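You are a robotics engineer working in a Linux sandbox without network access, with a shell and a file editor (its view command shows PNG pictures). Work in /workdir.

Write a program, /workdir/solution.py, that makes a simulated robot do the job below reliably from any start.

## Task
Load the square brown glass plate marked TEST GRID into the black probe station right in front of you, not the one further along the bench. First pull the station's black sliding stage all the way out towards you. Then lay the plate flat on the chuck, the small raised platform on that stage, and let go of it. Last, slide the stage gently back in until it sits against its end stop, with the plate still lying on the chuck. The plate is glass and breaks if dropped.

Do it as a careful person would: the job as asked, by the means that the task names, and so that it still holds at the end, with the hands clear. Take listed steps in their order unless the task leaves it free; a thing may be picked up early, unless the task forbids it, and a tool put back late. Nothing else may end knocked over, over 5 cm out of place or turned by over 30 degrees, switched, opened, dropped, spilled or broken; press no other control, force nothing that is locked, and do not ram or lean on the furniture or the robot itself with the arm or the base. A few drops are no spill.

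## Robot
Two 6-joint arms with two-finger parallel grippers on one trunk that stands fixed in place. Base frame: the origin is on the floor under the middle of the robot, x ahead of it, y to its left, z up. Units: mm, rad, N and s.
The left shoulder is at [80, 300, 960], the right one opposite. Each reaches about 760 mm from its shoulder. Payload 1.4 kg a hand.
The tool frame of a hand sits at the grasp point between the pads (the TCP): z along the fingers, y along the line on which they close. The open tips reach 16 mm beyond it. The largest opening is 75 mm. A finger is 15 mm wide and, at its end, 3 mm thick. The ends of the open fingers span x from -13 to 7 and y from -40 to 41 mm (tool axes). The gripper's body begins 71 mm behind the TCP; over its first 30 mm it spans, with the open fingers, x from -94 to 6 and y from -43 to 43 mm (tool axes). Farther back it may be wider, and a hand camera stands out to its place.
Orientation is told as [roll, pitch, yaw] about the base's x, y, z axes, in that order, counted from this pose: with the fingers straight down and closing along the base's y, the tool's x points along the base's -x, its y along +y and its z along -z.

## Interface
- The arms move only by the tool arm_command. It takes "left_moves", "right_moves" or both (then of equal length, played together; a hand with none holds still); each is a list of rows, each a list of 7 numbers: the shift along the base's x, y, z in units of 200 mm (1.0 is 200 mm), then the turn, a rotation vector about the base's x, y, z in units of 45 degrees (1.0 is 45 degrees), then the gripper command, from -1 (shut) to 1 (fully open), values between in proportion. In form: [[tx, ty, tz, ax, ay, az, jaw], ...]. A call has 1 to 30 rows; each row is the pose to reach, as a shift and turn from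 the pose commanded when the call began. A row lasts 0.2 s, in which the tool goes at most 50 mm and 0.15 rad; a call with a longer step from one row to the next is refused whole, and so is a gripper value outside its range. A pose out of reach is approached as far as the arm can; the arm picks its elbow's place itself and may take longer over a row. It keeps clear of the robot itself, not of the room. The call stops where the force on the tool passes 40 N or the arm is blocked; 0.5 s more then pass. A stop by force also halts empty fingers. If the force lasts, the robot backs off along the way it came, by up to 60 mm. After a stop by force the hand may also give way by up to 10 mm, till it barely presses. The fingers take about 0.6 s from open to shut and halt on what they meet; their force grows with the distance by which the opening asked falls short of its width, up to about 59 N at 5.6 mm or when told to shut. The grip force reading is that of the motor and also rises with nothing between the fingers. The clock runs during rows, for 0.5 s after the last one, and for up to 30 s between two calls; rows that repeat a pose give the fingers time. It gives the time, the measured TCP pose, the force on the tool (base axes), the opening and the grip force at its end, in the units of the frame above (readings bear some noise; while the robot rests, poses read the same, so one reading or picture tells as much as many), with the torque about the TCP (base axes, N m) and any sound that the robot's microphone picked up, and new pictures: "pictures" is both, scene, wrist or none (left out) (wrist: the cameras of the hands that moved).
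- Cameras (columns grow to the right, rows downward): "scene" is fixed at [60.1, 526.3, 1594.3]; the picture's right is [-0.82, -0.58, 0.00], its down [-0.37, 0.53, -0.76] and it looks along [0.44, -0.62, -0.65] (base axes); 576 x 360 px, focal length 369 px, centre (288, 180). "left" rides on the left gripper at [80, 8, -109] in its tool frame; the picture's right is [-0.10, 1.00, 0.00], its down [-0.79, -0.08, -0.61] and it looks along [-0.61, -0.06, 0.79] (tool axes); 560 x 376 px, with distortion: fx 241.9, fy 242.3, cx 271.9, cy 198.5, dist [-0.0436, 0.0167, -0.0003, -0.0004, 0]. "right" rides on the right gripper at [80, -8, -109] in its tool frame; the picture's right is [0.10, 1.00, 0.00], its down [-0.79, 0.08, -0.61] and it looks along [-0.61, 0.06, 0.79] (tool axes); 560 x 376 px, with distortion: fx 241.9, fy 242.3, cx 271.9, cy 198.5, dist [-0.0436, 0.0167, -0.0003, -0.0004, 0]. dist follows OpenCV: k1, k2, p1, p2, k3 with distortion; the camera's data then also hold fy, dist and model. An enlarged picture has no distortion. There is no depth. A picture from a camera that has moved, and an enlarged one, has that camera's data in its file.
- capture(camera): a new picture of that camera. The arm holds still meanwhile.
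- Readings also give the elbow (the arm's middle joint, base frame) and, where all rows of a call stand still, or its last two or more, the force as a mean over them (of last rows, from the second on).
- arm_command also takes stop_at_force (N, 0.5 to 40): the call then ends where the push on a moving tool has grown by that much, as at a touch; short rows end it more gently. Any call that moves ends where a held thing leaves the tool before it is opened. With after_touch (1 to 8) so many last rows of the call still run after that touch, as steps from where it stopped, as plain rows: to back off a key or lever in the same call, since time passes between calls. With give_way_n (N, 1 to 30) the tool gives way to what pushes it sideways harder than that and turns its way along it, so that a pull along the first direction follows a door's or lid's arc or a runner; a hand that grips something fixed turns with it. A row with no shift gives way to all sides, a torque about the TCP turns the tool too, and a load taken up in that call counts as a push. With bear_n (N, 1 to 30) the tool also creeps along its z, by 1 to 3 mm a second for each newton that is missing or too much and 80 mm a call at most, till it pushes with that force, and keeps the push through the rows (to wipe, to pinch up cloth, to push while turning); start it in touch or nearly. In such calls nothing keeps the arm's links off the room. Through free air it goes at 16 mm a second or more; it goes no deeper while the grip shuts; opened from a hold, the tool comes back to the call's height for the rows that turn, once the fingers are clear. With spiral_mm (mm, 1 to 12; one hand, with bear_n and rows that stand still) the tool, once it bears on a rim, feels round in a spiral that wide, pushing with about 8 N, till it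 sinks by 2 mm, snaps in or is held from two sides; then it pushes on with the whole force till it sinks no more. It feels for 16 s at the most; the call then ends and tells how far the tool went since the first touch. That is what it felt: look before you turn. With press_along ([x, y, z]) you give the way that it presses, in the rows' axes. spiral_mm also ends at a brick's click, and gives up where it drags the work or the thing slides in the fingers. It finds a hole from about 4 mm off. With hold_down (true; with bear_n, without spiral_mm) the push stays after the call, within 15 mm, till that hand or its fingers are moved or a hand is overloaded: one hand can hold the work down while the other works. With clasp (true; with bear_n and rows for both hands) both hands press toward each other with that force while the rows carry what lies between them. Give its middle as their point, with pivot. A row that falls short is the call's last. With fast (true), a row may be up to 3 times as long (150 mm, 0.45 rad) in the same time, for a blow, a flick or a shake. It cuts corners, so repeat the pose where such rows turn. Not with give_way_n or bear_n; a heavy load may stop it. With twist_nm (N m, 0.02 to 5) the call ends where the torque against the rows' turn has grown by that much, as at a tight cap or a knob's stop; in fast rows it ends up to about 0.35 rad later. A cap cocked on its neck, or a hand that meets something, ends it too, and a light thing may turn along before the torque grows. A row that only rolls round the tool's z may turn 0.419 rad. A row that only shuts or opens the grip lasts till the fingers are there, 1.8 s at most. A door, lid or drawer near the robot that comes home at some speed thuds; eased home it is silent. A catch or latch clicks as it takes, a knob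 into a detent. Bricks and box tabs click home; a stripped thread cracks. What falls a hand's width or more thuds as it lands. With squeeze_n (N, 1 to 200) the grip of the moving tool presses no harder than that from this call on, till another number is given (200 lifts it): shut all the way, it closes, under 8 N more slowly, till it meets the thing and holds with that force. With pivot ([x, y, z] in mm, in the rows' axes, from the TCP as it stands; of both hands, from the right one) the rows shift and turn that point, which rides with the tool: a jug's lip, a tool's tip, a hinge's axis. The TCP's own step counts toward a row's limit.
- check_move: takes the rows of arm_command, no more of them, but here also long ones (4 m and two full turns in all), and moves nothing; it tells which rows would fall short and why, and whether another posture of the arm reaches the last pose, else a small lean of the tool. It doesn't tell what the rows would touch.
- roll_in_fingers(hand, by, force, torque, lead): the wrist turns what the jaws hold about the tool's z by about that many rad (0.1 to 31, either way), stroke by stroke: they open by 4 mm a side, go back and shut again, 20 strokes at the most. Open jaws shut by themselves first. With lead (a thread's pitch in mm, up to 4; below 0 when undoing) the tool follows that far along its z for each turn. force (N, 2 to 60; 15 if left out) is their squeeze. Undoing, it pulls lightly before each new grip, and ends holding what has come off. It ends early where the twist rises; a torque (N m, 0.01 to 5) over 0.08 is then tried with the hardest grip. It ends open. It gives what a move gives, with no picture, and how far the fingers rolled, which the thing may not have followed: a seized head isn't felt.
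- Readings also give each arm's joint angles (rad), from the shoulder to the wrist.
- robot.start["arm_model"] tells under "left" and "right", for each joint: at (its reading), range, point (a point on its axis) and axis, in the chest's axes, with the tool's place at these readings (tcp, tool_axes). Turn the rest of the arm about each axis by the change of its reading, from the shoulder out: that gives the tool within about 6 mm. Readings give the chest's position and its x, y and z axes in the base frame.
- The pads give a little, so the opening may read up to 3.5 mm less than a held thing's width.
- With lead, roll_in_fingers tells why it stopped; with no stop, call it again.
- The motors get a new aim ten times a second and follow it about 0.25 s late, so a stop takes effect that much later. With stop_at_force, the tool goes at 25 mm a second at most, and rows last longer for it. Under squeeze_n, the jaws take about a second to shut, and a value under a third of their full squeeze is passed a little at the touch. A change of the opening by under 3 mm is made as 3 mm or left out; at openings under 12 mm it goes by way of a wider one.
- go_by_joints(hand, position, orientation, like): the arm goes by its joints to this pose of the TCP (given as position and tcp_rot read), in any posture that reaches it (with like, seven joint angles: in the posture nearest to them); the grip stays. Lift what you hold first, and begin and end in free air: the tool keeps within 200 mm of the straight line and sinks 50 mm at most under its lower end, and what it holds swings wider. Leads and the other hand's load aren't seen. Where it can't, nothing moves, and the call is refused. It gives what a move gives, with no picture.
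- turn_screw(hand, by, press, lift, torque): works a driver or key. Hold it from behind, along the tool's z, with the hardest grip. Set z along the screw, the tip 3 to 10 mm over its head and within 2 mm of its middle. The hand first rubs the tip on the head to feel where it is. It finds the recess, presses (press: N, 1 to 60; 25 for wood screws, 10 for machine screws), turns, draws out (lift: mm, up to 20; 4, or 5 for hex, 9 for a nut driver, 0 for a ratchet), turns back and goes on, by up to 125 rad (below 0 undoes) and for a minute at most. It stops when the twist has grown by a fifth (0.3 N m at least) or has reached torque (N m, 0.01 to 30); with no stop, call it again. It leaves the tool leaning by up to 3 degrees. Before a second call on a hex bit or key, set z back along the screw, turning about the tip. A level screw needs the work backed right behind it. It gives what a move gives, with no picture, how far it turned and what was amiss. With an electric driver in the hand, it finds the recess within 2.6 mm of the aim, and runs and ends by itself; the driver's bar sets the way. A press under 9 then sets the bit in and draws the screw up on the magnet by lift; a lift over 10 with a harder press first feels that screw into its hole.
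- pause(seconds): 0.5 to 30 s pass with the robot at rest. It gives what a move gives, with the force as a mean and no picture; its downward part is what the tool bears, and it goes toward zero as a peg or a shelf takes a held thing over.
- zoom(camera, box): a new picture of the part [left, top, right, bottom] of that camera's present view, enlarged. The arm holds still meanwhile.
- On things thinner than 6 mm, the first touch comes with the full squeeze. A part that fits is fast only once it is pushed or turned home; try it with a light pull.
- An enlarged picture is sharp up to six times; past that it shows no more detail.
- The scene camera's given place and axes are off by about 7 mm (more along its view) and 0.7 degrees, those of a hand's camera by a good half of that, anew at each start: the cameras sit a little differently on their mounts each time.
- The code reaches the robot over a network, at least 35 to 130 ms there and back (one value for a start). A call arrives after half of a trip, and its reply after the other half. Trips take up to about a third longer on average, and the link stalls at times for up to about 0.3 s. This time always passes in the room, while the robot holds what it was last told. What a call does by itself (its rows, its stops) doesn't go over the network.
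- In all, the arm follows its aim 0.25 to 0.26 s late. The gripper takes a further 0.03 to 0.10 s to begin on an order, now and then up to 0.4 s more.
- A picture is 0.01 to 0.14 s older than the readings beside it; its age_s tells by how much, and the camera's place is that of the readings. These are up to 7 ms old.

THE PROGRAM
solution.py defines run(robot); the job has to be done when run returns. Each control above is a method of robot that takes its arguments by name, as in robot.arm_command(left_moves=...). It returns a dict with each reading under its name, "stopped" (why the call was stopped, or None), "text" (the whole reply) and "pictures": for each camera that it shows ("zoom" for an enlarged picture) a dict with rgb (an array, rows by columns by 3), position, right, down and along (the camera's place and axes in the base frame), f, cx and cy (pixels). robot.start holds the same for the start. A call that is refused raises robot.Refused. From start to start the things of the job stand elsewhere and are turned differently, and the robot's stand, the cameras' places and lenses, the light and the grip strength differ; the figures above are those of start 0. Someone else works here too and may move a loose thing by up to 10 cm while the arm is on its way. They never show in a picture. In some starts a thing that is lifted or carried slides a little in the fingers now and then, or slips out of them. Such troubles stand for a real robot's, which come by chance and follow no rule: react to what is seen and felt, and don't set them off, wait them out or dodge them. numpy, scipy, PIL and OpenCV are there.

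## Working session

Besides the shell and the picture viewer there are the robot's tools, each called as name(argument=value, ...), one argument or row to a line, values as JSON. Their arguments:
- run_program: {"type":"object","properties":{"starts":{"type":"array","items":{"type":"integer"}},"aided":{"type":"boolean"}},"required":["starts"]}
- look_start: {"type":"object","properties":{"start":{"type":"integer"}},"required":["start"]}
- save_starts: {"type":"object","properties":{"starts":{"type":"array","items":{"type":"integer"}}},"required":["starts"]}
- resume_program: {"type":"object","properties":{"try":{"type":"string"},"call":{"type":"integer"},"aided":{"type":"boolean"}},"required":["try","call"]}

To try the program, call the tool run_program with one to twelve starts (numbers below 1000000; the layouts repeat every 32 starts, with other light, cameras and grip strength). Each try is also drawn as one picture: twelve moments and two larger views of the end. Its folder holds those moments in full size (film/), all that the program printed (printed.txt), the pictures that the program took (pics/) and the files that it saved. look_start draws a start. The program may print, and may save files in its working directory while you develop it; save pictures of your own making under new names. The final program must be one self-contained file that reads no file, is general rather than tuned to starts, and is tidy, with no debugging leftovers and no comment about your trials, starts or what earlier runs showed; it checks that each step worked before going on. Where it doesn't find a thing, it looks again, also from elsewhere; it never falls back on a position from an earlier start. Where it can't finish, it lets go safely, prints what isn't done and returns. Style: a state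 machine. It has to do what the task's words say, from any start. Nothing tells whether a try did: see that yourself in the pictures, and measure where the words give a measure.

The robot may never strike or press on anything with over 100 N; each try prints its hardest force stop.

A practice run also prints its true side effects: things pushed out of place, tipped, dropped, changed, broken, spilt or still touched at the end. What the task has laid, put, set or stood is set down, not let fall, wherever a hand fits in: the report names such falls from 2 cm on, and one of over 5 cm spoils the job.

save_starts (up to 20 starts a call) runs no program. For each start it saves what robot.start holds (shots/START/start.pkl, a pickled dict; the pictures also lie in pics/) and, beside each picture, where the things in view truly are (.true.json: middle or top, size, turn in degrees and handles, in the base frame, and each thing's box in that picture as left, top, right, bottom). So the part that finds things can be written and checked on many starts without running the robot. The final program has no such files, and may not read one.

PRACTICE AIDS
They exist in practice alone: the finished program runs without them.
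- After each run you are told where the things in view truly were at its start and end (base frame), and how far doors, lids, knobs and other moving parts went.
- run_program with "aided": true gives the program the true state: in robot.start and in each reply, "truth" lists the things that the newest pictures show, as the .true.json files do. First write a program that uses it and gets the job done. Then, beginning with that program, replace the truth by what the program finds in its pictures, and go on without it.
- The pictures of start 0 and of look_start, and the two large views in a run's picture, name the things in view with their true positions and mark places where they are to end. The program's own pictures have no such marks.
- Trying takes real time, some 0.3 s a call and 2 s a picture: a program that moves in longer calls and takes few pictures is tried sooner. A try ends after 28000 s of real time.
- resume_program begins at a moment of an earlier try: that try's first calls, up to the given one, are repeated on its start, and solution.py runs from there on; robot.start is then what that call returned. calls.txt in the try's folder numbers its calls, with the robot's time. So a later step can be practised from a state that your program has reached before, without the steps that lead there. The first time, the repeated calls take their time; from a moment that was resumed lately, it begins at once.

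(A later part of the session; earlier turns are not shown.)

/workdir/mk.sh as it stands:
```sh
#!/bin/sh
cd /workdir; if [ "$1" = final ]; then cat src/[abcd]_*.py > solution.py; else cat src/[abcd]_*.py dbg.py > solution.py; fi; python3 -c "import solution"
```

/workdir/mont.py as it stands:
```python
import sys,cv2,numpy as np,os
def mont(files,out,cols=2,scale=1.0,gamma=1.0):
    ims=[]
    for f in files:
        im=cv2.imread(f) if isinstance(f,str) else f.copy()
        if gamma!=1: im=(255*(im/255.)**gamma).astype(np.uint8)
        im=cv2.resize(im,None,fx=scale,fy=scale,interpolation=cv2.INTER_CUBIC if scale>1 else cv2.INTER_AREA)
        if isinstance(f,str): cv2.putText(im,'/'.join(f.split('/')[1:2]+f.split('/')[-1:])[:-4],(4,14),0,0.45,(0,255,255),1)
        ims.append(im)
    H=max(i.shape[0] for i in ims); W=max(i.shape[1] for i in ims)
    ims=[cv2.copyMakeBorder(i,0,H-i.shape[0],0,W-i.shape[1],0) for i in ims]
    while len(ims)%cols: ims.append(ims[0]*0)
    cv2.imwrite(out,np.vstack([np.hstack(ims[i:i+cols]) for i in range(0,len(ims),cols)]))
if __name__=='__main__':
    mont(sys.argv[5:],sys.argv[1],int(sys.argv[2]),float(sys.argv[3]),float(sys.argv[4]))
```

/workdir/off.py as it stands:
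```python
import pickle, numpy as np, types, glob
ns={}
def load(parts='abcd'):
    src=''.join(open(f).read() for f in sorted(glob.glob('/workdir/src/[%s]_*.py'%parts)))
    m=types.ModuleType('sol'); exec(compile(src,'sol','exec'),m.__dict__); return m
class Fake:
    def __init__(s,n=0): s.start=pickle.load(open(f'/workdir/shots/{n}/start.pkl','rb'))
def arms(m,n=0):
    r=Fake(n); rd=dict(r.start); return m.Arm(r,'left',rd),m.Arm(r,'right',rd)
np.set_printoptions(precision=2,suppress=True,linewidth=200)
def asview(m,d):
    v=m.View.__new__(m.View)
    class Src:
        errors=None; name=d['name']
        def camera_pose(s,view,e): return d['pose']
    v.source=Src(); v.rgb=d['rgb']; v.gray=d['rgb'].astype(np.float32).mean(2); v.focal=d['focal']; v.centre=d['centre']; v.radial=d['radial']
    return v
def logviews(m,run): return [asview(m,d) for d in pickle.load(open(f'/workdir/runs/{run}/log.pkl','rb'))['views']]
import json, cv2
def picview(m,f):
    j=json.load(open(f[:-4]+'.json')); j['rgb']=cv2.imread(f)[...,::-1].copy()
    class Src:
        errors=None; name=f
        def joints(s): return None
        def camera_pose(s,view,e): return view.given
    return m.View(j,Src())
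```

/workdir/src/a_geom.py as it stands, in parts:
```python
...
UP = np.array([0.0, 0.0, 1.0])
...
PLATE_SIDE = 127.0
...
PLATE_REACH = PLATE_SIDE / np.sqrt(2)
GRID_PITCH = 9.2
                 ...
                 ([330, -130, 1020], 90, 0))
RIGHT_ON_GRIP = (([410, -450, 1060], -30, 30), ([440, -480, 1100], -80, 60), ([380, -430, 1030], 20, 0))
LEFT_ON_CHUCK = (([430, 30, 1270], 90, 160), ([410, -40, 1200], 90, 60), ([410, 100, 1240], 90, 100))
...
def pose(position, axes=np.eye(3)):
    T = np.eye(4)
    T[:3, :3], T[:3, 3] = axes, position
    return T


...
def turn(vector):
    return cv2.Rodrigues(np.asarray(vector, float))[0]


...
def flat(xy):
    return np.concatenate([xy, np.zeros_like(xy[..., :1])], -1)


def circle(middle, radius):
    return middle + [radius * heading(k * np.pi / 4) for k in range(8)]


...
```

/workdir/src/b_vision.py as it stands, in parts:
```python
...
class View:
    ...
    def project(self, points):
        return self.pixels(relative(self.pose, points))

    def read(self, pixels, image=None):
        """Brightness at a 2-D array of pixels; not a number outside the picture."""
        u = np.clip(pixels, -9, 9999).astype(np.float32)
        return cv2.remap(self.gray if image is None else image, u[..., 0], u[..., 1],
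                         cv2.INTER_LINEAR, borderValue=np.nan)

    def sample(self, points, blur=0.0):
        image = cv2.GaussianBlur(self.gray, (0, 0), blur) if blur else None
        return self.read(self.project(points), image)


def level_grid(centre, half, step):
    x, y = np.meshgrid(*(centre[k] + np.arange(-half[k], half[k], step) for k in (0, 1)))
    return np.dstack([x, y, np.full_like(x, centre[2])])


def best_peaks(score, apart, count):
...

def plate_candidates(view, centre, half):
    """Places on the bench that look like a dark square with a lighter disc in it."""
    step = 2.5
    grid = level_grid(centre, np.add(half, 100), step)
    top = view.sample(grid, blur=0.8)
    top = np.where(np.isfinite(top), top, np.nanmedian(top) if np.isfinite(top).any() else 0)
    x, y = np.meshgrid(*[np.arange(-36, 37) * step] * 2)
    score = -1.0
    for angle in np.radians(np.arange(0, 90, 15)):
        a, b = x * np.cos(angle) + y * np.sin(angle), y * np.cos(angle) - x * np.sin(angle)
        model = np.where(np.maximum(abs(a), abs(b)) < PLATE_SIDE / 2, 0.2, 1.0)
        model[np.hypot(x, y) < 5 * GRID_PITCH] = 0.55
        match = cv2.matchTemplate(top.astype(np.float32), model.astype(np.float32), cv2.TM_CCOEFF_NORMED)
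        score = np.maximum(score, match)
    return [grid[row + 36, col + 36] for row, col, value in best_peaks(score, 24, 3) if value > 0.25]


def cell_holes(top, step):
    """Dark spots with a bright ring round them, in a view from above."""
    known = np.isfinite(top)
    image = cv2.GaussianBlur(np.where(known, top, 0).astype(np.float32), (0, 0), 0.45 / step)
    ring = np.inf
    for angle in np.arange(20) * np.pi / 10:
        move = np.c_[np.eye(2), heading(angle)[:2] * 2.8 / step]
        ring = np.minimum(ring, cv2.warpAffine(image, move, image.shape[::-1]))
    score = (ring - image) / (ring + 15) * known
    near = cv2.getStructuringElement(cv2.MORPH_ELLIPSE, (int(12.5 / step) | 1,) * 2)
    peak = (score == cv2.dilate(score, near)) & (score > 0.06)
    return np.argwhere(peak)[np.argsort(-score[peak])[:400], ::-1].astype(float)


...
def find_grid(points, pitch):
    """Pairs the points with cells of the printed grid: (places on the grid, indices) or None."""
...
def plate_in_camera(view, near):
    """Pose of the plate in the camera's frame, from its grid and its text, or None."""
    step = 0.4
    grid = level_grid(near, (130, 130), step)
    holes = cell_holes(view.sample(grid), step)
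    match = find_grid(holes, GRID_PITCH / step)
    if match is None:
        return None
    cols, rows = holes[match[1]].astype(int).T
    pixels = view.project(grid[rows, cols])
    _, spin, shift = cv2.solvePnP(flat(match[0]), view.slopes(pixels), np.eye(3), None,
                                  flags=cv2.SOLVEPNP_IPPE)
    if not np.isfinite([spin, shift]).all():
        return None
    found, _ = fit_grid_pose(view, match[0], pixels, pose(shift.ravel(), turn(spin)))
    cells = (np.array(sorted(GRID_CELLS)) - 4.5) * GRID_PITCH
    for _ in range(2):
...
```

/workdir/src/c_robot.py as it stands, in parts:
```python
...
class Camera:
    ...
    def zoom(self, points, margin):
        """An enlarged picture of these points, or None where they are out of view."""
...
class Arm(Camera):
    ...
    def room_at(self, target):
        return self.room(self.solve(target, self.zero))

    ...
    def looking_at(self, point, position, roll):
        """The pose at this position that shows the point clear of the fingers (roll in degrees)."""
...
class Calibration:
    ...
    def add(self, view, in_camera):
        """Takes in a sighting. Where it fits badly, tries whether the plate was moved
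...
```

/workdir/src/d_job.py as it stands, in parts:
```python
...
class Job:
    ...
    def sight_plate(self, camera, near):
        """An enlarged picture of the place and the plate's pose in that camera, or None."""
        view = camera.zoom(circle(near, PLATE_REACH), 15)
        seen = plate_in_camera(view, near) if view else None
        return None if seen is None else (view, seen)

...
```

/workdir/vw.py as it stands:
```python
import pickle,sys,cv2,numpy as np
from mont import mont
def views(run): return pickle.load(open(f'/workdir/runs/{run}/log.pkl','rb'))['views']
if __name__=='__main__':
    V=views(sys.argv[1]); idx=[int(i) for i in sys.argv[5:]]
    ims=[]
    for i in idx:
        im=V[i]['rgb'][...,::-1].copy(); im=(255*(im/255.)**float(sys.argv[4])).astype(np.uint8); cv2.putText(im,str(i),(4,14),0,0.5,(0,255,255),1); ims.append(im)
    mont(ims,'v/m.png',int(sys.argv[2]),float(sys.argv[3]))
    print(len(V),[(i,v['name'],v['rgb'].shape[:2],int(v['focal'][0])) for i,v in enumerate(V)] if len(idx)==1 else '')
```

View /workdir/v/m.png

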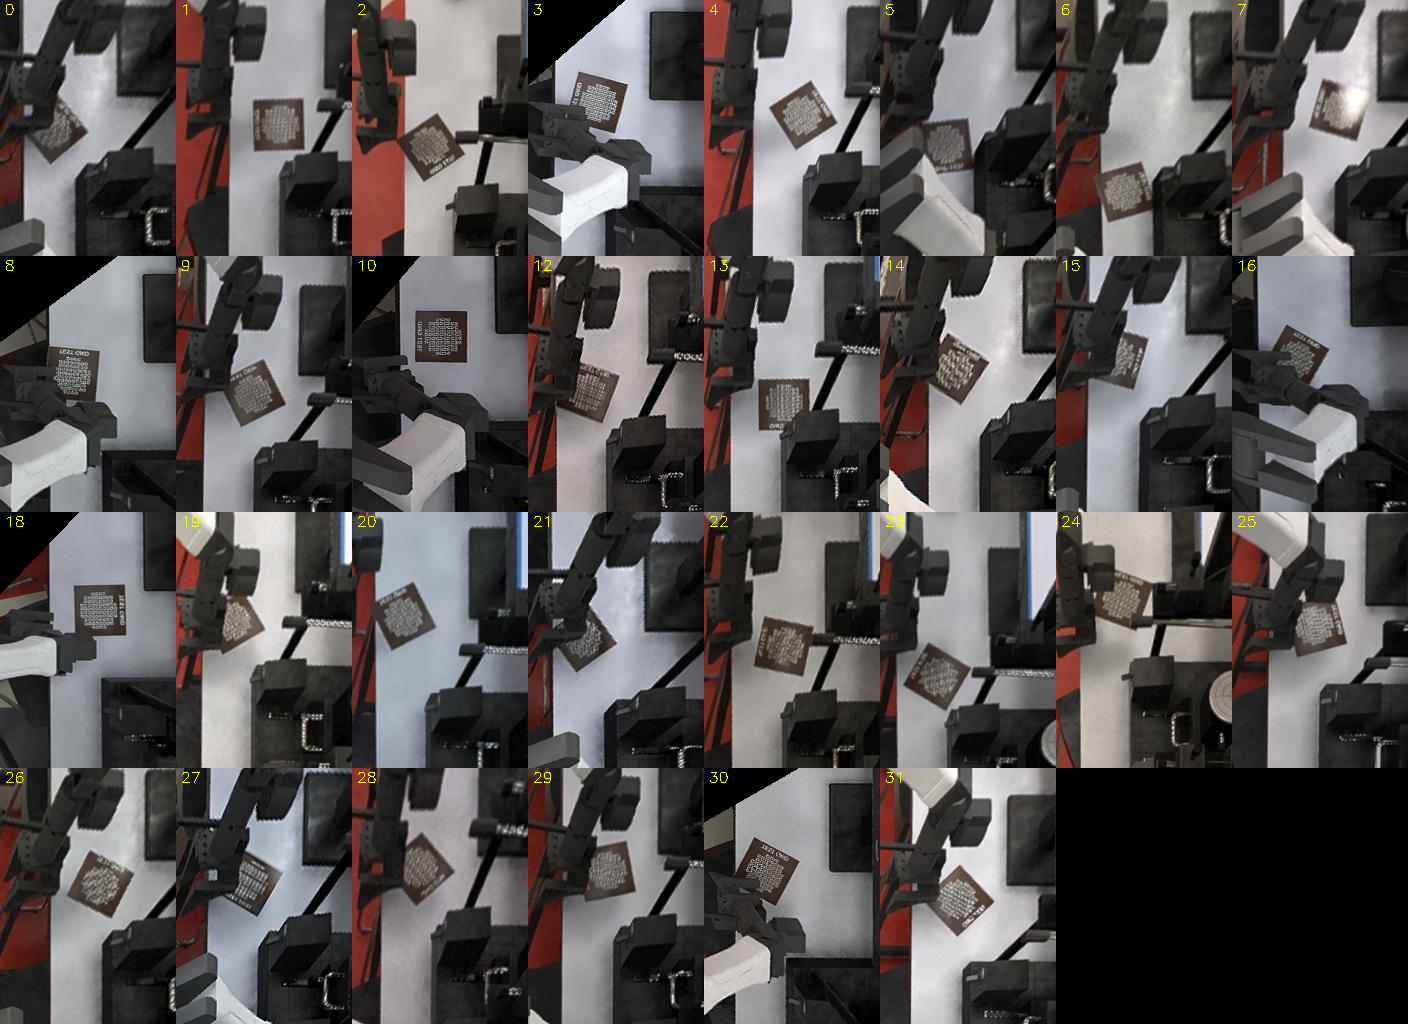

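```bash
cd /workdir; python3 - <<'EOF'
s=open('src/b_vision.py').read()
a=s.index('def plate_candidates'); b=s.index('def cell_holes')
s=s[:a]+'''def plate_candidates(view, centre, half):
    """Places on the bench that look like a brown square with a lighter disc in it.
    Several sizes are tried, since a camera that is off misjudges the distance."""
    step, reach = 4.0, 28
    grid = level_grid(centre, np.add(half, reach * step), step)
    red, _, blue = np.moveaxis(cv2.GaussianBlur(view.rgb.astype(np.float32), (0, 0), 1.0), 2, 0)
    layers = [view.sample(grid, blur=1.0), view.read(view.project(grid), (red - blue) / (red + blue + 30))]
    if not np.isfinite(layers[0]).any():
        return []
    gray, warmth = [np.where(np.isfinite(layer), layer, np.nanmedian(layer)) for layer in layers]
    warmth = np.minimum(warmth, np.median(warmth) + 0.2)
    offsets = flat(np.dstack(np.meshgrid(*[np.arange(-reach, reach + 1) * step] * 2)))
    score = -1.0
    for size, yaw in product((0.7, 0.84, 1.0, 1.2), np.radians(np.arange(0, 90, 15))):
        square = abs(offsets @ turn(UP * yaw)).max(2) < size * PLATE_SIDE / 2
        radius = np.linalg.norm(offsets, axis=2) / size
        brown, near = square & (radius > 5 * GRID_PITCH), np.float32(radius < PLATE_REACH + 4)
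        matches = [cv2.matchTemplate(np.float32(image), np.float32(model), cv2.TM_CCOEFF_NORMED, mask=near)
                   for image, model in ((gray, 1 - 0.45 * square - 0.35 * brown), (warmth, brown + 0.3 * square))]
        score = np.maximum(score, np.nan_to_num(matches, posinf=0, neginf=0).clip(-1, 1).min(0))
    return [grid[row + reach, col + reach] for row, col, value in best_peaks(score, 15, 3) if value > 0.3]


'''+s[b:]
open('src/b_vision.py','w').write(s)
EOF
cat > t18.py <<'EOF'
from off import *; from mont import mont
import os,time
m=load()
bp=m.best_peaks
def spy(*a):
    global P
    P=bp(*a); return P
m.best_peaks=spy
for s in sorted(int(x) for x in os.listdir('shots')):
    f=f'shots/{s}/pics/000_scene.png'
    if not os.path.exists(f[:-4]+'.true.json'): continue
    t={x['name']:x for x in json.load(open(f[:-4]+'.true.json'))['things']}['photomask']['centre']
    v=picview(m,f); t0=time.time(); c=m.plate_candidates(v,*m.BENCH_AREA)
    print(s,[int(np.linalg.norm(x-t)) for x in c],np.array([p[2] for p in P]),'%.2f'%(time.time()-t0))
for f in sorted(glob.glob('runs/01[12]*/pics/*_right.png')+glob.glob('runs/010*/pics/*_left.png')):
    if '000_' in f: continue
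    v=picview(m,f); c=m.plate_candidates(v,*m.BENCH_AREA)
    print(f,[x[:2] for x in c],np.array([p[2] for p in P]))
EOF
python3 t18.py
```

```text
0 [11, 273, 288] [0.44 0.39 0.34] 0.25
1 [25, 166, 177] [0.83 0.36 0.32] 0.26
2 [16, 210, 195] [0.43 0.36 0.31] 0.25
3 [3, 189, 254] [0.64 0.38 0.37] 0.24
4 [1, 270, 180] [0.79 0.35 0.33] 0.24
5 [21, 329, 120] [0.43 0.32 0.31] 0.26
6 [416, 443, 170] [0.4  0.32 0.32] 0.25
7 [14, 229, 231] [0.49 0.39 0.35] 0.23
8 [44, 292, 97] [0.35 0.34 0.3 ] 0.25
9 [5, 235, 272] [0.68 0.39 0.36] 0.25
10 [2, 177, 182] [0.83 0.32 0.31] 0.25
12 [21, 306, 200] [0.48 0.47 0.34] 0.25
13 [5, 328, 280] [0.53 0.42 0.37] 0.24
14 [3, 312, 238] [0.47 0.39 0.38] 0.23
15 [254, 302, 244] [0.4  0.37 0.34] 0.23
16 [19, 282, 239] [0.53 0.38 0.37] 0.24
18 [7, 198, 90] [0.75 0.32 0.31] 0.24
19 [303, 11, 201] [0.34 0.33 0.3 ] 0.23
20 [18, 263, 275] [0.49 0.34 0.31] 0.25
21 [10, 260, 302] [0.45 0.38 0.34] 0.24
22 [13, 186, 272] [0.75 0.32 0.31] 0.26
23 [34, 251, 288] [0.75 0.33 0.31] 0.25
24 [17, 216, 76] [0.36 0.35 0.34] 0.25
25 [304, 184, 236] [0.38 0.37 0.37] 0.24
26 [12, 233, 238] [0.73 0.37 0.36] 0.25
27 [9, 255, 259] [0.53 0.38 0.34] 0.25
28 [19, 310, 239] [0.42 0.39 0.39] 0.27
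29 [38, 315, 239] [0.45 0.41 0.35] 0.26
30 [15, 280, 180] [0.56 0.44 0.33] 0.26
31 [13, 194, 192] [0.59 0.35 0.34] 0.24
runs/010_start13/pics/032_left.png [array([ 586., -338.]), array([ 686., -518.]), array([ 586., -274.])] [0.43 0.36 0.36]
runs/011_start13/pics/004_right.png [array([ 602., -234.]), array([ 418., -298.]), array([ 782., -406.])] [0.67 0.33 0.32]
runs/011_start13/pics/065_right.png [array([ 602., -230.]), array([410., -82.]), array([ 418., -226.])] [0.63 0.35 0.32]
runs/012_start22/pics/004_right.png [array([ 526., -282.]), array([ 662., -450.]), array([ 730., -422.])] [0.73 0.34 0.33]
runs/012_start22/pics/010_right.png [array([ 530., -266.]), array([ 690., -414.])] [0.69 0.36 0.29]
runs/012_start22/pics/016_right.png [array([ 550., -278.]), array([ 714., -454.])] [0.68 0.31 0.28]
runs/012_start22/pics/020_right.png [array([ 482., -294.]), array([ 630., -402.]), array([ 410., -402.])] [0.56 0.35 0.3 ]
runs/012_start3/pics/004_right.png [array([ 562., -342.]), array([ 738., -514.]), array([ 414., -262.])] [0.71 0.34 0.32]
```

```bash
cd /workdir; cat > t19.py <<'EOF'
from off import *; from mont import mont
import os,time
m=load()
ims=[]
for n,near in (('019',[500,-290,902]),('036',[560,-275,902]),('031',[560,-275,902])):
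    v=picview(m,f'runs/012_start22/pics/{n}_zoom.png'); near=np.array(near,float); eye=v.pose[:3,3]
    for k in (0.8,1,1.25,1.5):
        c=eye+(near-eye)*k
        g=m.level_grid(c,(130,130),0.4); top=v.sample(g); h=m.cell_holes(top,0.4)
        mt=m.find_grid(h,9.2/0.4)
        im=cv2.cvtColor(np.nan_to_num(top).astype(np.uint8),cv2.COLOR_GRAY2BGR)
        for p in h: cv2.circle(im,tuple(p.astype(int)),3,(0,0,255),-1)
        ims.append(im)
        r=m.plate_in_camera(v,c)
        print(n,k,len(h),None if mt is None else len(mt[1]),None if r is None else (v.pose@r)[:3,3])
mont(ims,'v/m.png',4,0.5)
EOF
python3 t19.py
```

```text
019 0.8 20 None None
019 1 29 None None
019 1.25 52 None None
019 1.5 85 80 [ 576.75 -279.16  863.8 ]
036 0.8 21 None None
036 1 34 None None
036 1.25 64 None None
036 1.5 79 None None
031 0.8 25 None None
031 1 85 80 [ 565.56 -272.48  871.13]
031 1.25 85 80 [ 565.56 -272.48  871.13]
031 1.5 129 None None
```

View /workdir/v/m.png

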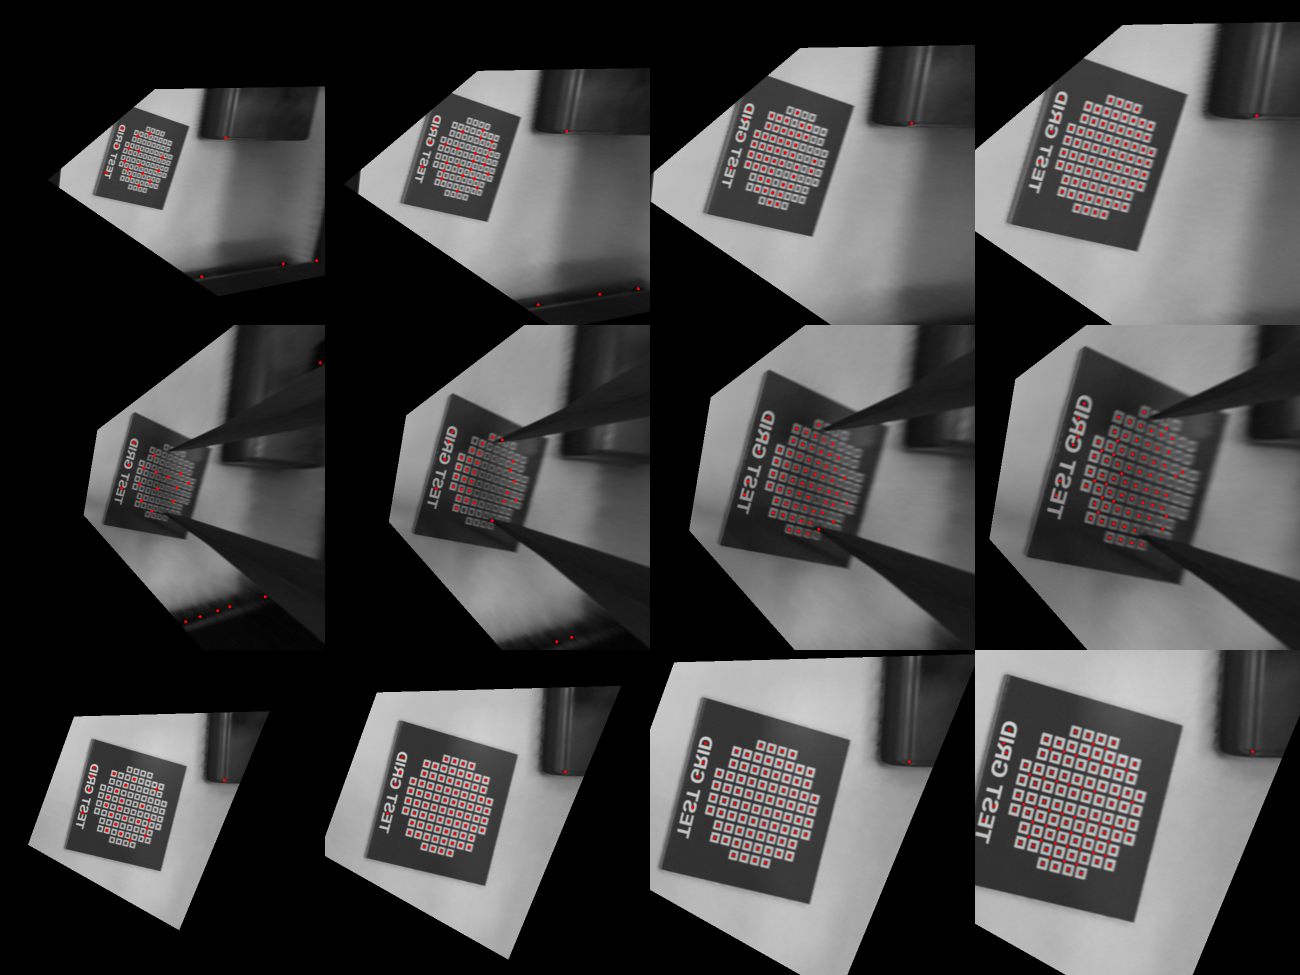

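```bash
cd /workdir; python3 - <<'EOF'
s=open('src/b_vision.py').read()
old=s[s.index("    step = 0.4\n    grid = level_grid(near, (130"):s.index("    cols, rows = holes[match[1]]")]
new='''    step, eye = 0.4, view.pose[:3, 3]
    for farther in (1.0, 1.22, 0.82, 1.5):
        grid = level_grid(eye + (near - eye) * farther, (130, 130), step)
        holes = cell_holes(view.sample(grid), step)
        match = find_grid(holes, GRID_PITCH / step)
        if match is not None:
            break
    else:
        return None
'''
s=s.replace(old,new)
open('src/b_vision.py','w').write(s)
EOF
cat > t20.py <<'EOF'
from off import *
from itertools import product
m=load(); L,R=arms(m)
res=[]
P=[np.array(p,float) for p in ([479,-215,902],[479,-250,902],[529,-215,902],[529,-250,902],[479,-230,925])]
for x,y,z,roll in product((320,370,420,470),(-340,-380,-420,-460),(1000,1040,1080,1120),(-90,-45,0,45,90,135)):
    rooms=[];el=[]
    for p in P:
        T=R.looking_at(p,np.array([x,y,z],float),roll)
        r=R.room_at(T); rooms.append(r)
        if r<0.05: break
        e=(T@R.mount)[:3,3]-p; el.append(np.degrees(np.arctan2(e[2],np.hypot(*e[:2]))))
    if min(rooms)>0.05: res.append((min(el),x,y,z,roll,min(rooms),np.linalg.norm(e),(T@R.mount)[:3,3]))
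for r in sorted(res,key=lambda r:-r[0])[:14]: print(np.array(r[:7]),r[7])
EOF
time python3 t20.py
```

```text
[  47.1   420.   -340.   1040.    135.      0.19  287.88] [ 343.29 -342.56 1152.57]
[  47.03  370.   -340.   1080.    135.      0.22  339.12] [ 294.2  -326.64 1192.42]
[  46.42  320.   -340.   1120.    135.      0.08  395.88] [ 244.31 -318.63 1231.25]
[  41.33  320.   -340.   1080.    135.      0.29  368.55] [ 235.78 -323.14 1185.76]
[  40.83  370.   -340.   1040.    135.      0.47  312.04] [ 284.34 -333.66 1145.75]
[  39.17  420.   -340.   1000.    135.      0.43  262.37] [ 332.4  -354.72 1103.31]
[  38.34  370.   -340.   1080.     90.      0.14  339.12] [ 252.83 -346.51 1149.22]
[  37.06  370.   -380.   1040.    135.      0.1   338.18] [ 278.23 -398.01 1139.07]
[  36.36  420.   -340.   1040.     90.      0.11  287.88] [ 304.41 -371.64 1104.8 ]
[  35.82  320.   -340.   1120.    -45.      0.12  395.88] [ 260.88 -452.42 1169.29]
[  35.29  320.   -340.   1040.    135.      0.45  345.14] [ 225.47 -328.55 1137.44]
[  34.17  370.   -340.   1080.    -45.      0.18  339.12] [ 338.26 -464.38 1125.65]
[  33.6   320.   -340.   1080.     90.      0.23  368.55] [ 197.78 -332.98 1139.79]
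[  33.21  370.   -340.   1000.    135.      0.43  290.33] [ 271.79 -342.53 1094.4 ]
real	0m4.450s
user	0m4.546s
sys	0m0.069s
```

```bash
cd /workdir; python3 - <<'EOF'
s=open('src/a_geom.py').read()
s=s.replace("RIGHT_ON_GRIP = (([410, -450, 1060], -30, 30), ([440, -480, 1100], -80, 60), ([380, -430, 1030], 20, 0))","RIGHT_ON_GRIP = (([370, -340, 1040], 135, 0), ([360, -380, 1020], 90, 0), ([360, -380, 1020], 0, 0))")
open('src/a_geom.py','w').write(s)
s=open('src/d_job.py').read()
s=s.replace("view = camera.zoom(circle(near, PLATE_REACH), 15)","view = camera.zoom(circle(near, PLATE_REACH), 30)")
open('src/d_job.py','w').write(s)
EOF
./mk.sh
```

```text
(no output)
```

run_program(
  starts=[13],
)

```text
start 13: the program crashed; ended at 142 s after 100 calls; force stops 0; side effects: mask test is still touched; picture: runs/013_start13/film.png
truly, at the start (base frame, mm): probe station 2 stage middle [759.0, 40.0, 1009.0], slid to 0.0 (shut 0.0, open 190.0); photomask middle [582.0, -233.0, 901.0], turned 180.0 degrees; probe station 2 chuck top [760.0, 40.0, 1105.0], turned -90.0 degrees; breakdown tester lead middle [511.0, 217.0, 918.0]; ohmmeter lead middle [532.0, 249.0, 974.0]; breakdown tester range knob middle [563.0, 350.0, 947.0], turned to 0.0 degrees (shut 0.0, open 180.0); breakdown tester run button middle [570.0, 398.0, 952.0], slid to -0.0 (shut 0.0, open 4.0); probe station 2 vacuum switch middle [557.0, 165.0, 977.0], turned to -0.0 degrees (shut 0.0, open 50.0); ohmmeter range knob middle [568.0, 350.0, 1047.0], turned to 0.0 degrees (shut 0.0, open 180.0); ohmmeter run button middle [575.0, 398.0, 1052.0], slid to -0.0 (shut 0.0, open 4.0); probe station 2 ring light switch middle [557.0, -87.0, 977.0], turned to -0.0 degrees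 (shut 0.0, open 50.0); breakdown tester middle [710.0, 410.0, 950.0], turned -90.0 degrees; ohmmeter middle [715.0, 410.0, 1050.0], turned -90.0 degrees; lab stool middle [570.0, -130.0, 333.0], turned -110.0 degrees
truly, at the end (base frame, mm): probe station 2 stage middle [569.0, 40.0, 1009.0], slid to 190.0 (shut 0.0, open 190.0); photomask middle [382.0, 44.0, 1129.0], turned -152.0 degrees; probe station 2 chuck top [570.0, 40.0, 1105.0], turned -90.0 degrees; probe station 2 vacuum switch middle [557.0, 165.0, 977.0], turned to -0.0 degrees (shut 0.0, open 50.0); ohmmeter lead middle [528.0, 248.0, 980.0]; probe station 2 ring light switch middle [557.0, -87.0, 977.0], turned to -0.0 degrees (shut 0.0, open 50.0); breakdown tester lead middle [511.0, 217.0, 918.0]; ohmmeter range knob middle [568.0, 350.0, 1047.0], turned to 0.0 degrees (shut 0.0, open 180.0); probe station 2 probe lift lever middle [785.0, 33.0, 1158.0], turned to 36.0 degrees (shut 0.0, open 36.0); breakdown tester range knob middle [563.0, 350.0, 947.0], turned to 0.0 degrees (shut 0.0, open 180.0); ohmmeter run button middle [575.0, 398.0, 1052.0], slid to -0.0 (shut 0.0, open 4.0)
truly, parts that move: probe station 2 stage slides from 0 (shut) to 190 (open) mm: 0 at the start, 0 to 190 on the way, 190 at the end; breakdown tester range knob turns from 0 (shut) to 180 (open) degrees: 0 at the start, 0 to 0 on the way, 0 at the end; breakdown tester run button slides from 0 (shut) to 4 (open) mm: -0 at the start, -0 to -0 on the way, -0 at the end; probe station 2 vacuum switch turns from 0 (shut) to 50 (open) degrees: -0 at the start, -0 to -0 on the way, -0 at the end; ohmmeter range knob turns from 0 (shut) to 180 (open) degrees: 0 at the start, 0 to 0 on the way, 0 at the end; ohmmeter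 run button slides from 0 (shut) to 4 (open) mm: -0 at the start, -0 to -0 on the way, -0 at the end; probe station 2 ring light switch turns from 0 (shut) to 50 (open) degrees: -0 at the start, -0 to -0 on the way, -0 at the end; probe station 2 probe lift lever turns from 0 (shut) to 36 (open) degrees: 36 at the start, 36 to 36 on the way, 36 at the end
Traceback (most recent call last):
  File "solution.py", line 1087, in run
    job.run()
    ~~~~~~~^^
  File "solution.py", line 1038, in run
    state = state()
  File "solution.py", line 1058, in g
    o = f(*a, **k)
  File "solution.py", line 1009, in lay_plate
    self.check_hold(RIGHT_ON_CHUCK)
    ~~~~~~~~~~~~~~~^^^^^^^^^^^^^^^^
  File "solution.py", line 1058, in g
    o = f(*a, **k)
  File "solution.py", line 904, in check_hold
    plate = self.measure_from(self.right, viewpoints, self.measure_plate, near)
  File "solution.py", line 773, in measure_from
    raise Trouble('the %s camera does not find what should be at the chuck' % arm.name)
<run_path>.Trouble: the right camera does not find what should be at the chuck
```

```bash
cd /workdir; sed -n '/done find_edge/,$p' runs/013_start13/notes.txt | cut -c1-170
```

```text
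== done find_edge
  press [ 577.  -233.8  921.4] yaw -16 dip 52 [-100.5    0.3    0. ] 28.0 9
    . r 8 t74 [ 579.  -234.7  951.1] lag [-2.   0.9 -7.8] [-0.1  0.8 -0.4] F [0.8 0.3 2.7] gap 72.0 0.0 
    . r 1 t75 [ 576.5 -232.3  941.2] lag [-1.6 -0.5 -7.7] [-0.   0.7 -0.1] F [ 1.8 -0.2  3.1] gap 72.0 0.2 
  plate right v16 [ 574.3 -234.2  906.3] yaw 179.0 tilt [-0.2 -0.1] 
    . r 5 t77 [ 585.8 -234.   922. ] lag [ -8.7   0.2 -17.9] [0.1 2.8 0.3] F [-0.1  0.4  5.2] gap 72.0 0.1 
    . r 16 t80 [ 494.5 -230.8  921.4] lag [-18.7   2.4 -17.6] [0.  5.1 1.2] F [8.3 0.2 3.8] gap 72.0 0.5 
  plate right v17 [ 508.5 -232.   905.5] yaw -177.2 tilt [ 0.  -0.3] 
    . r 12 t84 [ 471.6 -260.6  921.1] lag [-20.4   5.8 -17.5] [-0.1  5.5  1.2] F [ 2.  -1.4  2. ] gap 72.0 0.0 
  plate right v18 [ 495.6 -256.1  905.2] yaw -173.5 tilt [ 0.1 -0.2] 
    . r 5 t86 [ 471.6 -261.3  921.9] lag [-0.1  0.7  1.2] [ 0.1 -0.1 -0. ] F [-0.4 -0.1 -1.5] gap 72.0 0.1 
    . r 4 t87 [ 470.8 -261.3  961.9] lag [0.7 0.7 6.3] [ 0.1 -0.7 -0.1] F [-0.7  0.9 -3.7] gap 72.0 0.0 
    . r 5 t89 [ 399.7 -297.5 1090.6] lag [ 0.3 -2.5 -0.7] [-0.6  0.4 -0.3] F [-3.5  0.7 -3.6] gap 72.0 0.0 
  plate right v19 [ 495.5 -257.8  904.2] yaw -174.0 tilt [ 0.1 -0. ] 
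  press [ 497.1 -258.2  921.1] yaw -12 dip 52 [-20.5   8.1   0. ] 21.0 9
    . r 8 t91 [ 498.  -257.9  948. ] lag [-0.9 -0.3 -4.9] [-0.1  0.4 -0.4] F [-1.3 -1.4  0.6] gap 72.0 0.0 
    . r 1 t92 [ 497.3 -258.4  941.1] lag [-1.1 -0.  -4.9] [-0.1  0.6 -0.5] F [1.7 0.  1.7] gap 72.0 0.0 
  plate right v20 [ 495.8 -256.4  905.6] yaw -174.0 tilt [-0.1 -0.1] 
    . r 6 t94 [ 505.9 -259.1  921.3] lag [ -8.7   0.9 -17.6] [0.  2.9 0.2] F [0.7 0.6 5.1] gap 72.0 0.1 
    . r 12 t97 [ 494.6 -248.8  921.1] lag [-18.    2.6 -17.6] [0.1 4.7 1.5] F [5.4 0.3 2.9] gap 72.0 0.1 
  plate right v21 [ 499.8 -246.8  905.4] yaw -164.3 tilt [ 0.  -0.3] 
    . r 8 t100 [ 471.3 -250.4  921.1] lag [-18.9   3.5 -17.6] [-0.   5.2  1.2] F [ 4.2 -0.9  3. ] gap 72.0 0.1 
  plate right v22 [ 484.2 -245.9  905. ] yaw -161.5 tilt [ 0.1 -0.2] 
    . r 4 t102 [ 465.6 -258.1  921.6] lag [-17.3  -6.4 -18.2] [-0.8  5.1 -1.2] F [5.5 2.3 3.6] gap 72.0 0.0 
  plate right v23 [ 482.1 -251.   905. ] yaw -161.1 tilt [ 0.1 -0.1] 
    . r 5 t104 [ 465.4 -257.4  922.6] lag [ 0.2 -0.7  1.1] [-0.1 -0.1 -0.2] F [ 4.2 -1.9  0.4] gap 72.0 0.0 
    . r 4 t105 [ 464.1 -257.8  962.7] lag [ 1.4 -0.3  6. ] [-0.1 -0.6 -0.1] F [ 3.9 -0.2 -1.5] gap 72.0 0.1 
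    . r 5 t107 [ 400.2 -297.4 1091.2] lag [-0.1 -2.6 -1.2] [-0.2  0.2  0.1] F [-3.5  0.6 -4.7] gap 72.0 0.0 
  plate right v24 [ 482.2 -249.8  904.5] yaw -161.1 tilt [ 0.1 -0.1] 
== done slide_plate
    . r 22 t112 [ 370.5 -339.8 1038.8] lag [-0.5 -0.2  1.2] [ 0.1 -0.4 -0.3] F [ 3.1 -4.1  2.6] gap 72.0 0.1 
  plate right v25 [ 483.6 -249.3  905.8] yaw -161.1 tilt [0.1 0.4] 
    . l 10 t115 [ 330.2 -127.9 1023. ] lag [-0.2 -2.  -3. ] [ 0.6  0.2 -0.8] F [-0.9  1.6 -0.9] gap 44.9 0.1 
  plate left v26 [ 481.4 -250.2  905.2] yaw -161.4 tilt [0.1 0.1] 
    . l 8 t118 [ 365.6 -192.6  906.8] lag [ 2.2 -1.1 -1.6] [ 0.  -0.1  0.1] F [-2.1  5.5  3.4] gap 44.9 0.1 
    . l 1 t118 [ 374.  -195.3  908.9] lag [ 0.5 -2.1 -5.5] [ 0.8  0.1 -0.1] F [-1.4  1.4  1.5] gap 44.9 0.0 
    . l 1 t119 [ 372.9 -197.4  905.4] lag [-0.2 -0.7 -5.7] [ 0.9  0.  -0.2] F [-1.3  5.   2. ] gap 44.9 0.1 
  plate right v27 [ 483.6 -249.3  905.9] yaw -161.1 tilt [0.1 0.4] 
    . l 4 t121 [ 407.7 -216.5  906.8] lag [ 2.6 -0.3 -7. ] [ 0.8  0.2 -0.3] F [-2.3  5.   2.8] gap 44.9 0.0 
    . l 1 t122 [ 414.1 -215.9  906.6] lag [ 1.  -0.5 -7.4] [ 0.6  0.4 -0.4] F [-2.4  3.8  1.5] gap 44.9 0.1 
    . l 1 t123 [ 413.7 -216.7  906.5] lag [-0.1  0.1 -7.8] [ 0.8  0.3 -0.1] F [-0.9  2.6  1.3] gap 44.9 0.0 
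    . l 3 t124 [ 413.5 -216.8  907. ] lag [ 0.1  0.1 -8.3] [ 0.8  0.5 -0.2] F [-2.1  4.1  3.3] gap 1.6 53.7 
    . l 4 t126 [ 413.5 -217.5  911. ] lag [0.1 0.8 9.8] [-0.4 -0.1 -0.2] F [ 0.8 -3.4 -3.1] gap 1.6 52.6 
  plate right v28 [ 483.9 -249.7  907.5] yaw -161.1 tilt [ 0.1 -0.8] 
  held [ 2.7 -2.5 77.4] normal [-0.1 -0.3]
== done take_plate
    . r 16 t130 [ 332.1 -517.5 1078.1] lag [-2.2 -2.5  2. ] [-0.8 -0.2 -0.1] F [ 3.8 -3.9  4.6] gap 72.0 0.1 
    . l 27 t136 [ 306.5   67.2 1133.3] lag [-0.9  0.5  2.3] [-0.5 -0.4 -0.2] F [-0.3 -4.1  0.2] gap 1.6 53.1 
    . r 23 t141 [ 430.4 -103.8 1321.6] lag [-0.4  3.9 -1.6] [-0.2  0.4  0.5] F [-4.1 -2.1 -8.1] gap 72.0 0.0 
  chuck right v29 [ 564.9   37.7 1110.1] yaw -0.3 tilt [0. 0.] 
  plate right v30 None [ 381.    46.3 1129.3]
  unreachable right ([430, -100, 1320], -90, 160)
  unreachable right ([400, -160, 1290], -90, 130)
  unreachable right ([420, -110, 1320], 20, 200)
  ! check_hold Trouble('the right camera does not find what should be at the chuck')
  ! lay_plate Trouble('the right camera does not find what should be at the chuck')
errors left [ 0.9 -1.2  4.8] [-0.2  0.1  0.1  1.1 -0.1 -0.1  2.4  2.6 -5.1]
errors right [ 2.8  0.5 -2. ] [-0.2  0.2  0.1 -0.1 -0.2 -0.2  2.3  0.9  2.7]
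errors scene [-6.9  3.5  4.5] [0.4 0.6 0.1]
```

View /workdir/runs/013_start13/film.png

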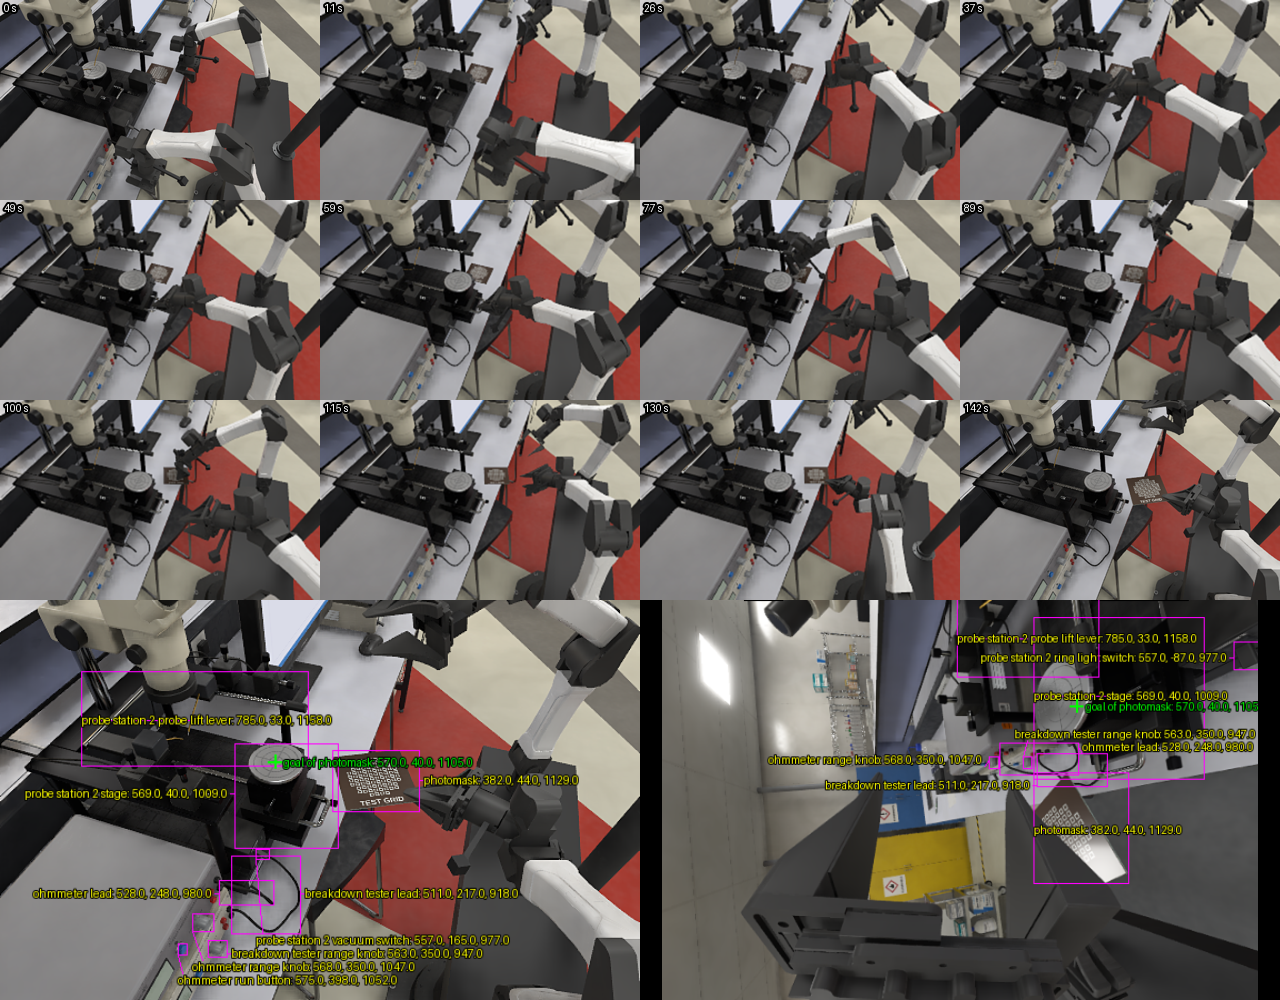

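```bash
cd /workdir; grep -v '^    \.' runs/013_start13/notes.txt | sed -n '1,/done find_edge/p' | cut -c1-120; python3 vw.py 013_start13 2 1.0 0.6 11 13 29 30
```

```text
== done raise_hands
  capture right v0
  plate right v1 [ 590.2 -233.5  911.8] yaw -178.4 tilt [-2.1  1.3] 
  cal 1 [0]
  plate right v2 [ 577.8 -230.   900.9] yaw -179.5 tilt [-0.5  0. ] 
  cal 3 [0, 0]
  plate right v3 [ 578.6 -232.7  904.8] yaw 179.2 tilt [-0.4  0.2] 
  cal 7 [0, 0, 0]
  plate right v4 [ 577.  -232.5  903.4] yaw 179.4 tilt [ 0. -0.] 
  cal 13 [0, 0, 0, 0]
  plate right v5 [ 575.  -234.3  901.8] yaw 179.2 tilt [ 0.2 -0.2] 
  cal 20 [0, 0, 0, 0, 0]
  plate scene v6 [ 578.3 -228.4  904.5] yaw 179.5 tilt [-0.3 -0.6] 
  cal 22 [0, 0, 0, 0, 0, 0]
== done calibrate_right
  plate left v7 [ 575.3 -248.   924.6] yaw -179.3 tilt [2.8 5.4] 
  cal 29 [0, 0, 0, 0, 0, 0, 0]
  plate left v8 [ 574.1 -231.3  902.7] yaw 179.3 tilt [-0.3 -0.1] 
  cal 36 [0, 0, 0, 0, 0, 0, 0, 0]
  plate left v9 [ 578.7 -228.2  903.4] yaw 179.4 tilt [-0.3  0.2] 
  cal 48 [0, 0, 0, 0, 0, 0, 0, 0, 0]
  plate left v10 [ 575.1 -235.3  903.7] yaw 178.9 tilt [0.2 0. ] 
  cal 52 [0, 0, 0, 0, 0, 0, 0, 0, 0, 0]
== done calibrate_left
  capture left v11
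  chuck left v12 [ 756.3   48.6 1104.1] yaw -0.1 tilt [0. 0.] 
== done find_station
  handle [ 654.    61.7 1003.1] dip 31
  creep 24.441006987237348 (3.5, np.float64(16.261957122146754), np.float64(34.261957122146754))
  chuck left v13 [ 565.    45.6 1106.6] yaw -0.5 tilt [0. 0.] 
== done pull_stage
  plate right v14 [ 575.4 -233.3  904.5] yaw 179.2 tilt [0. 0.] 
  capture right v15
  edge [ 442.9 -234.5  902.5] yaw 0.5 tilt [0. 0.]
== done find_edge
31 
```

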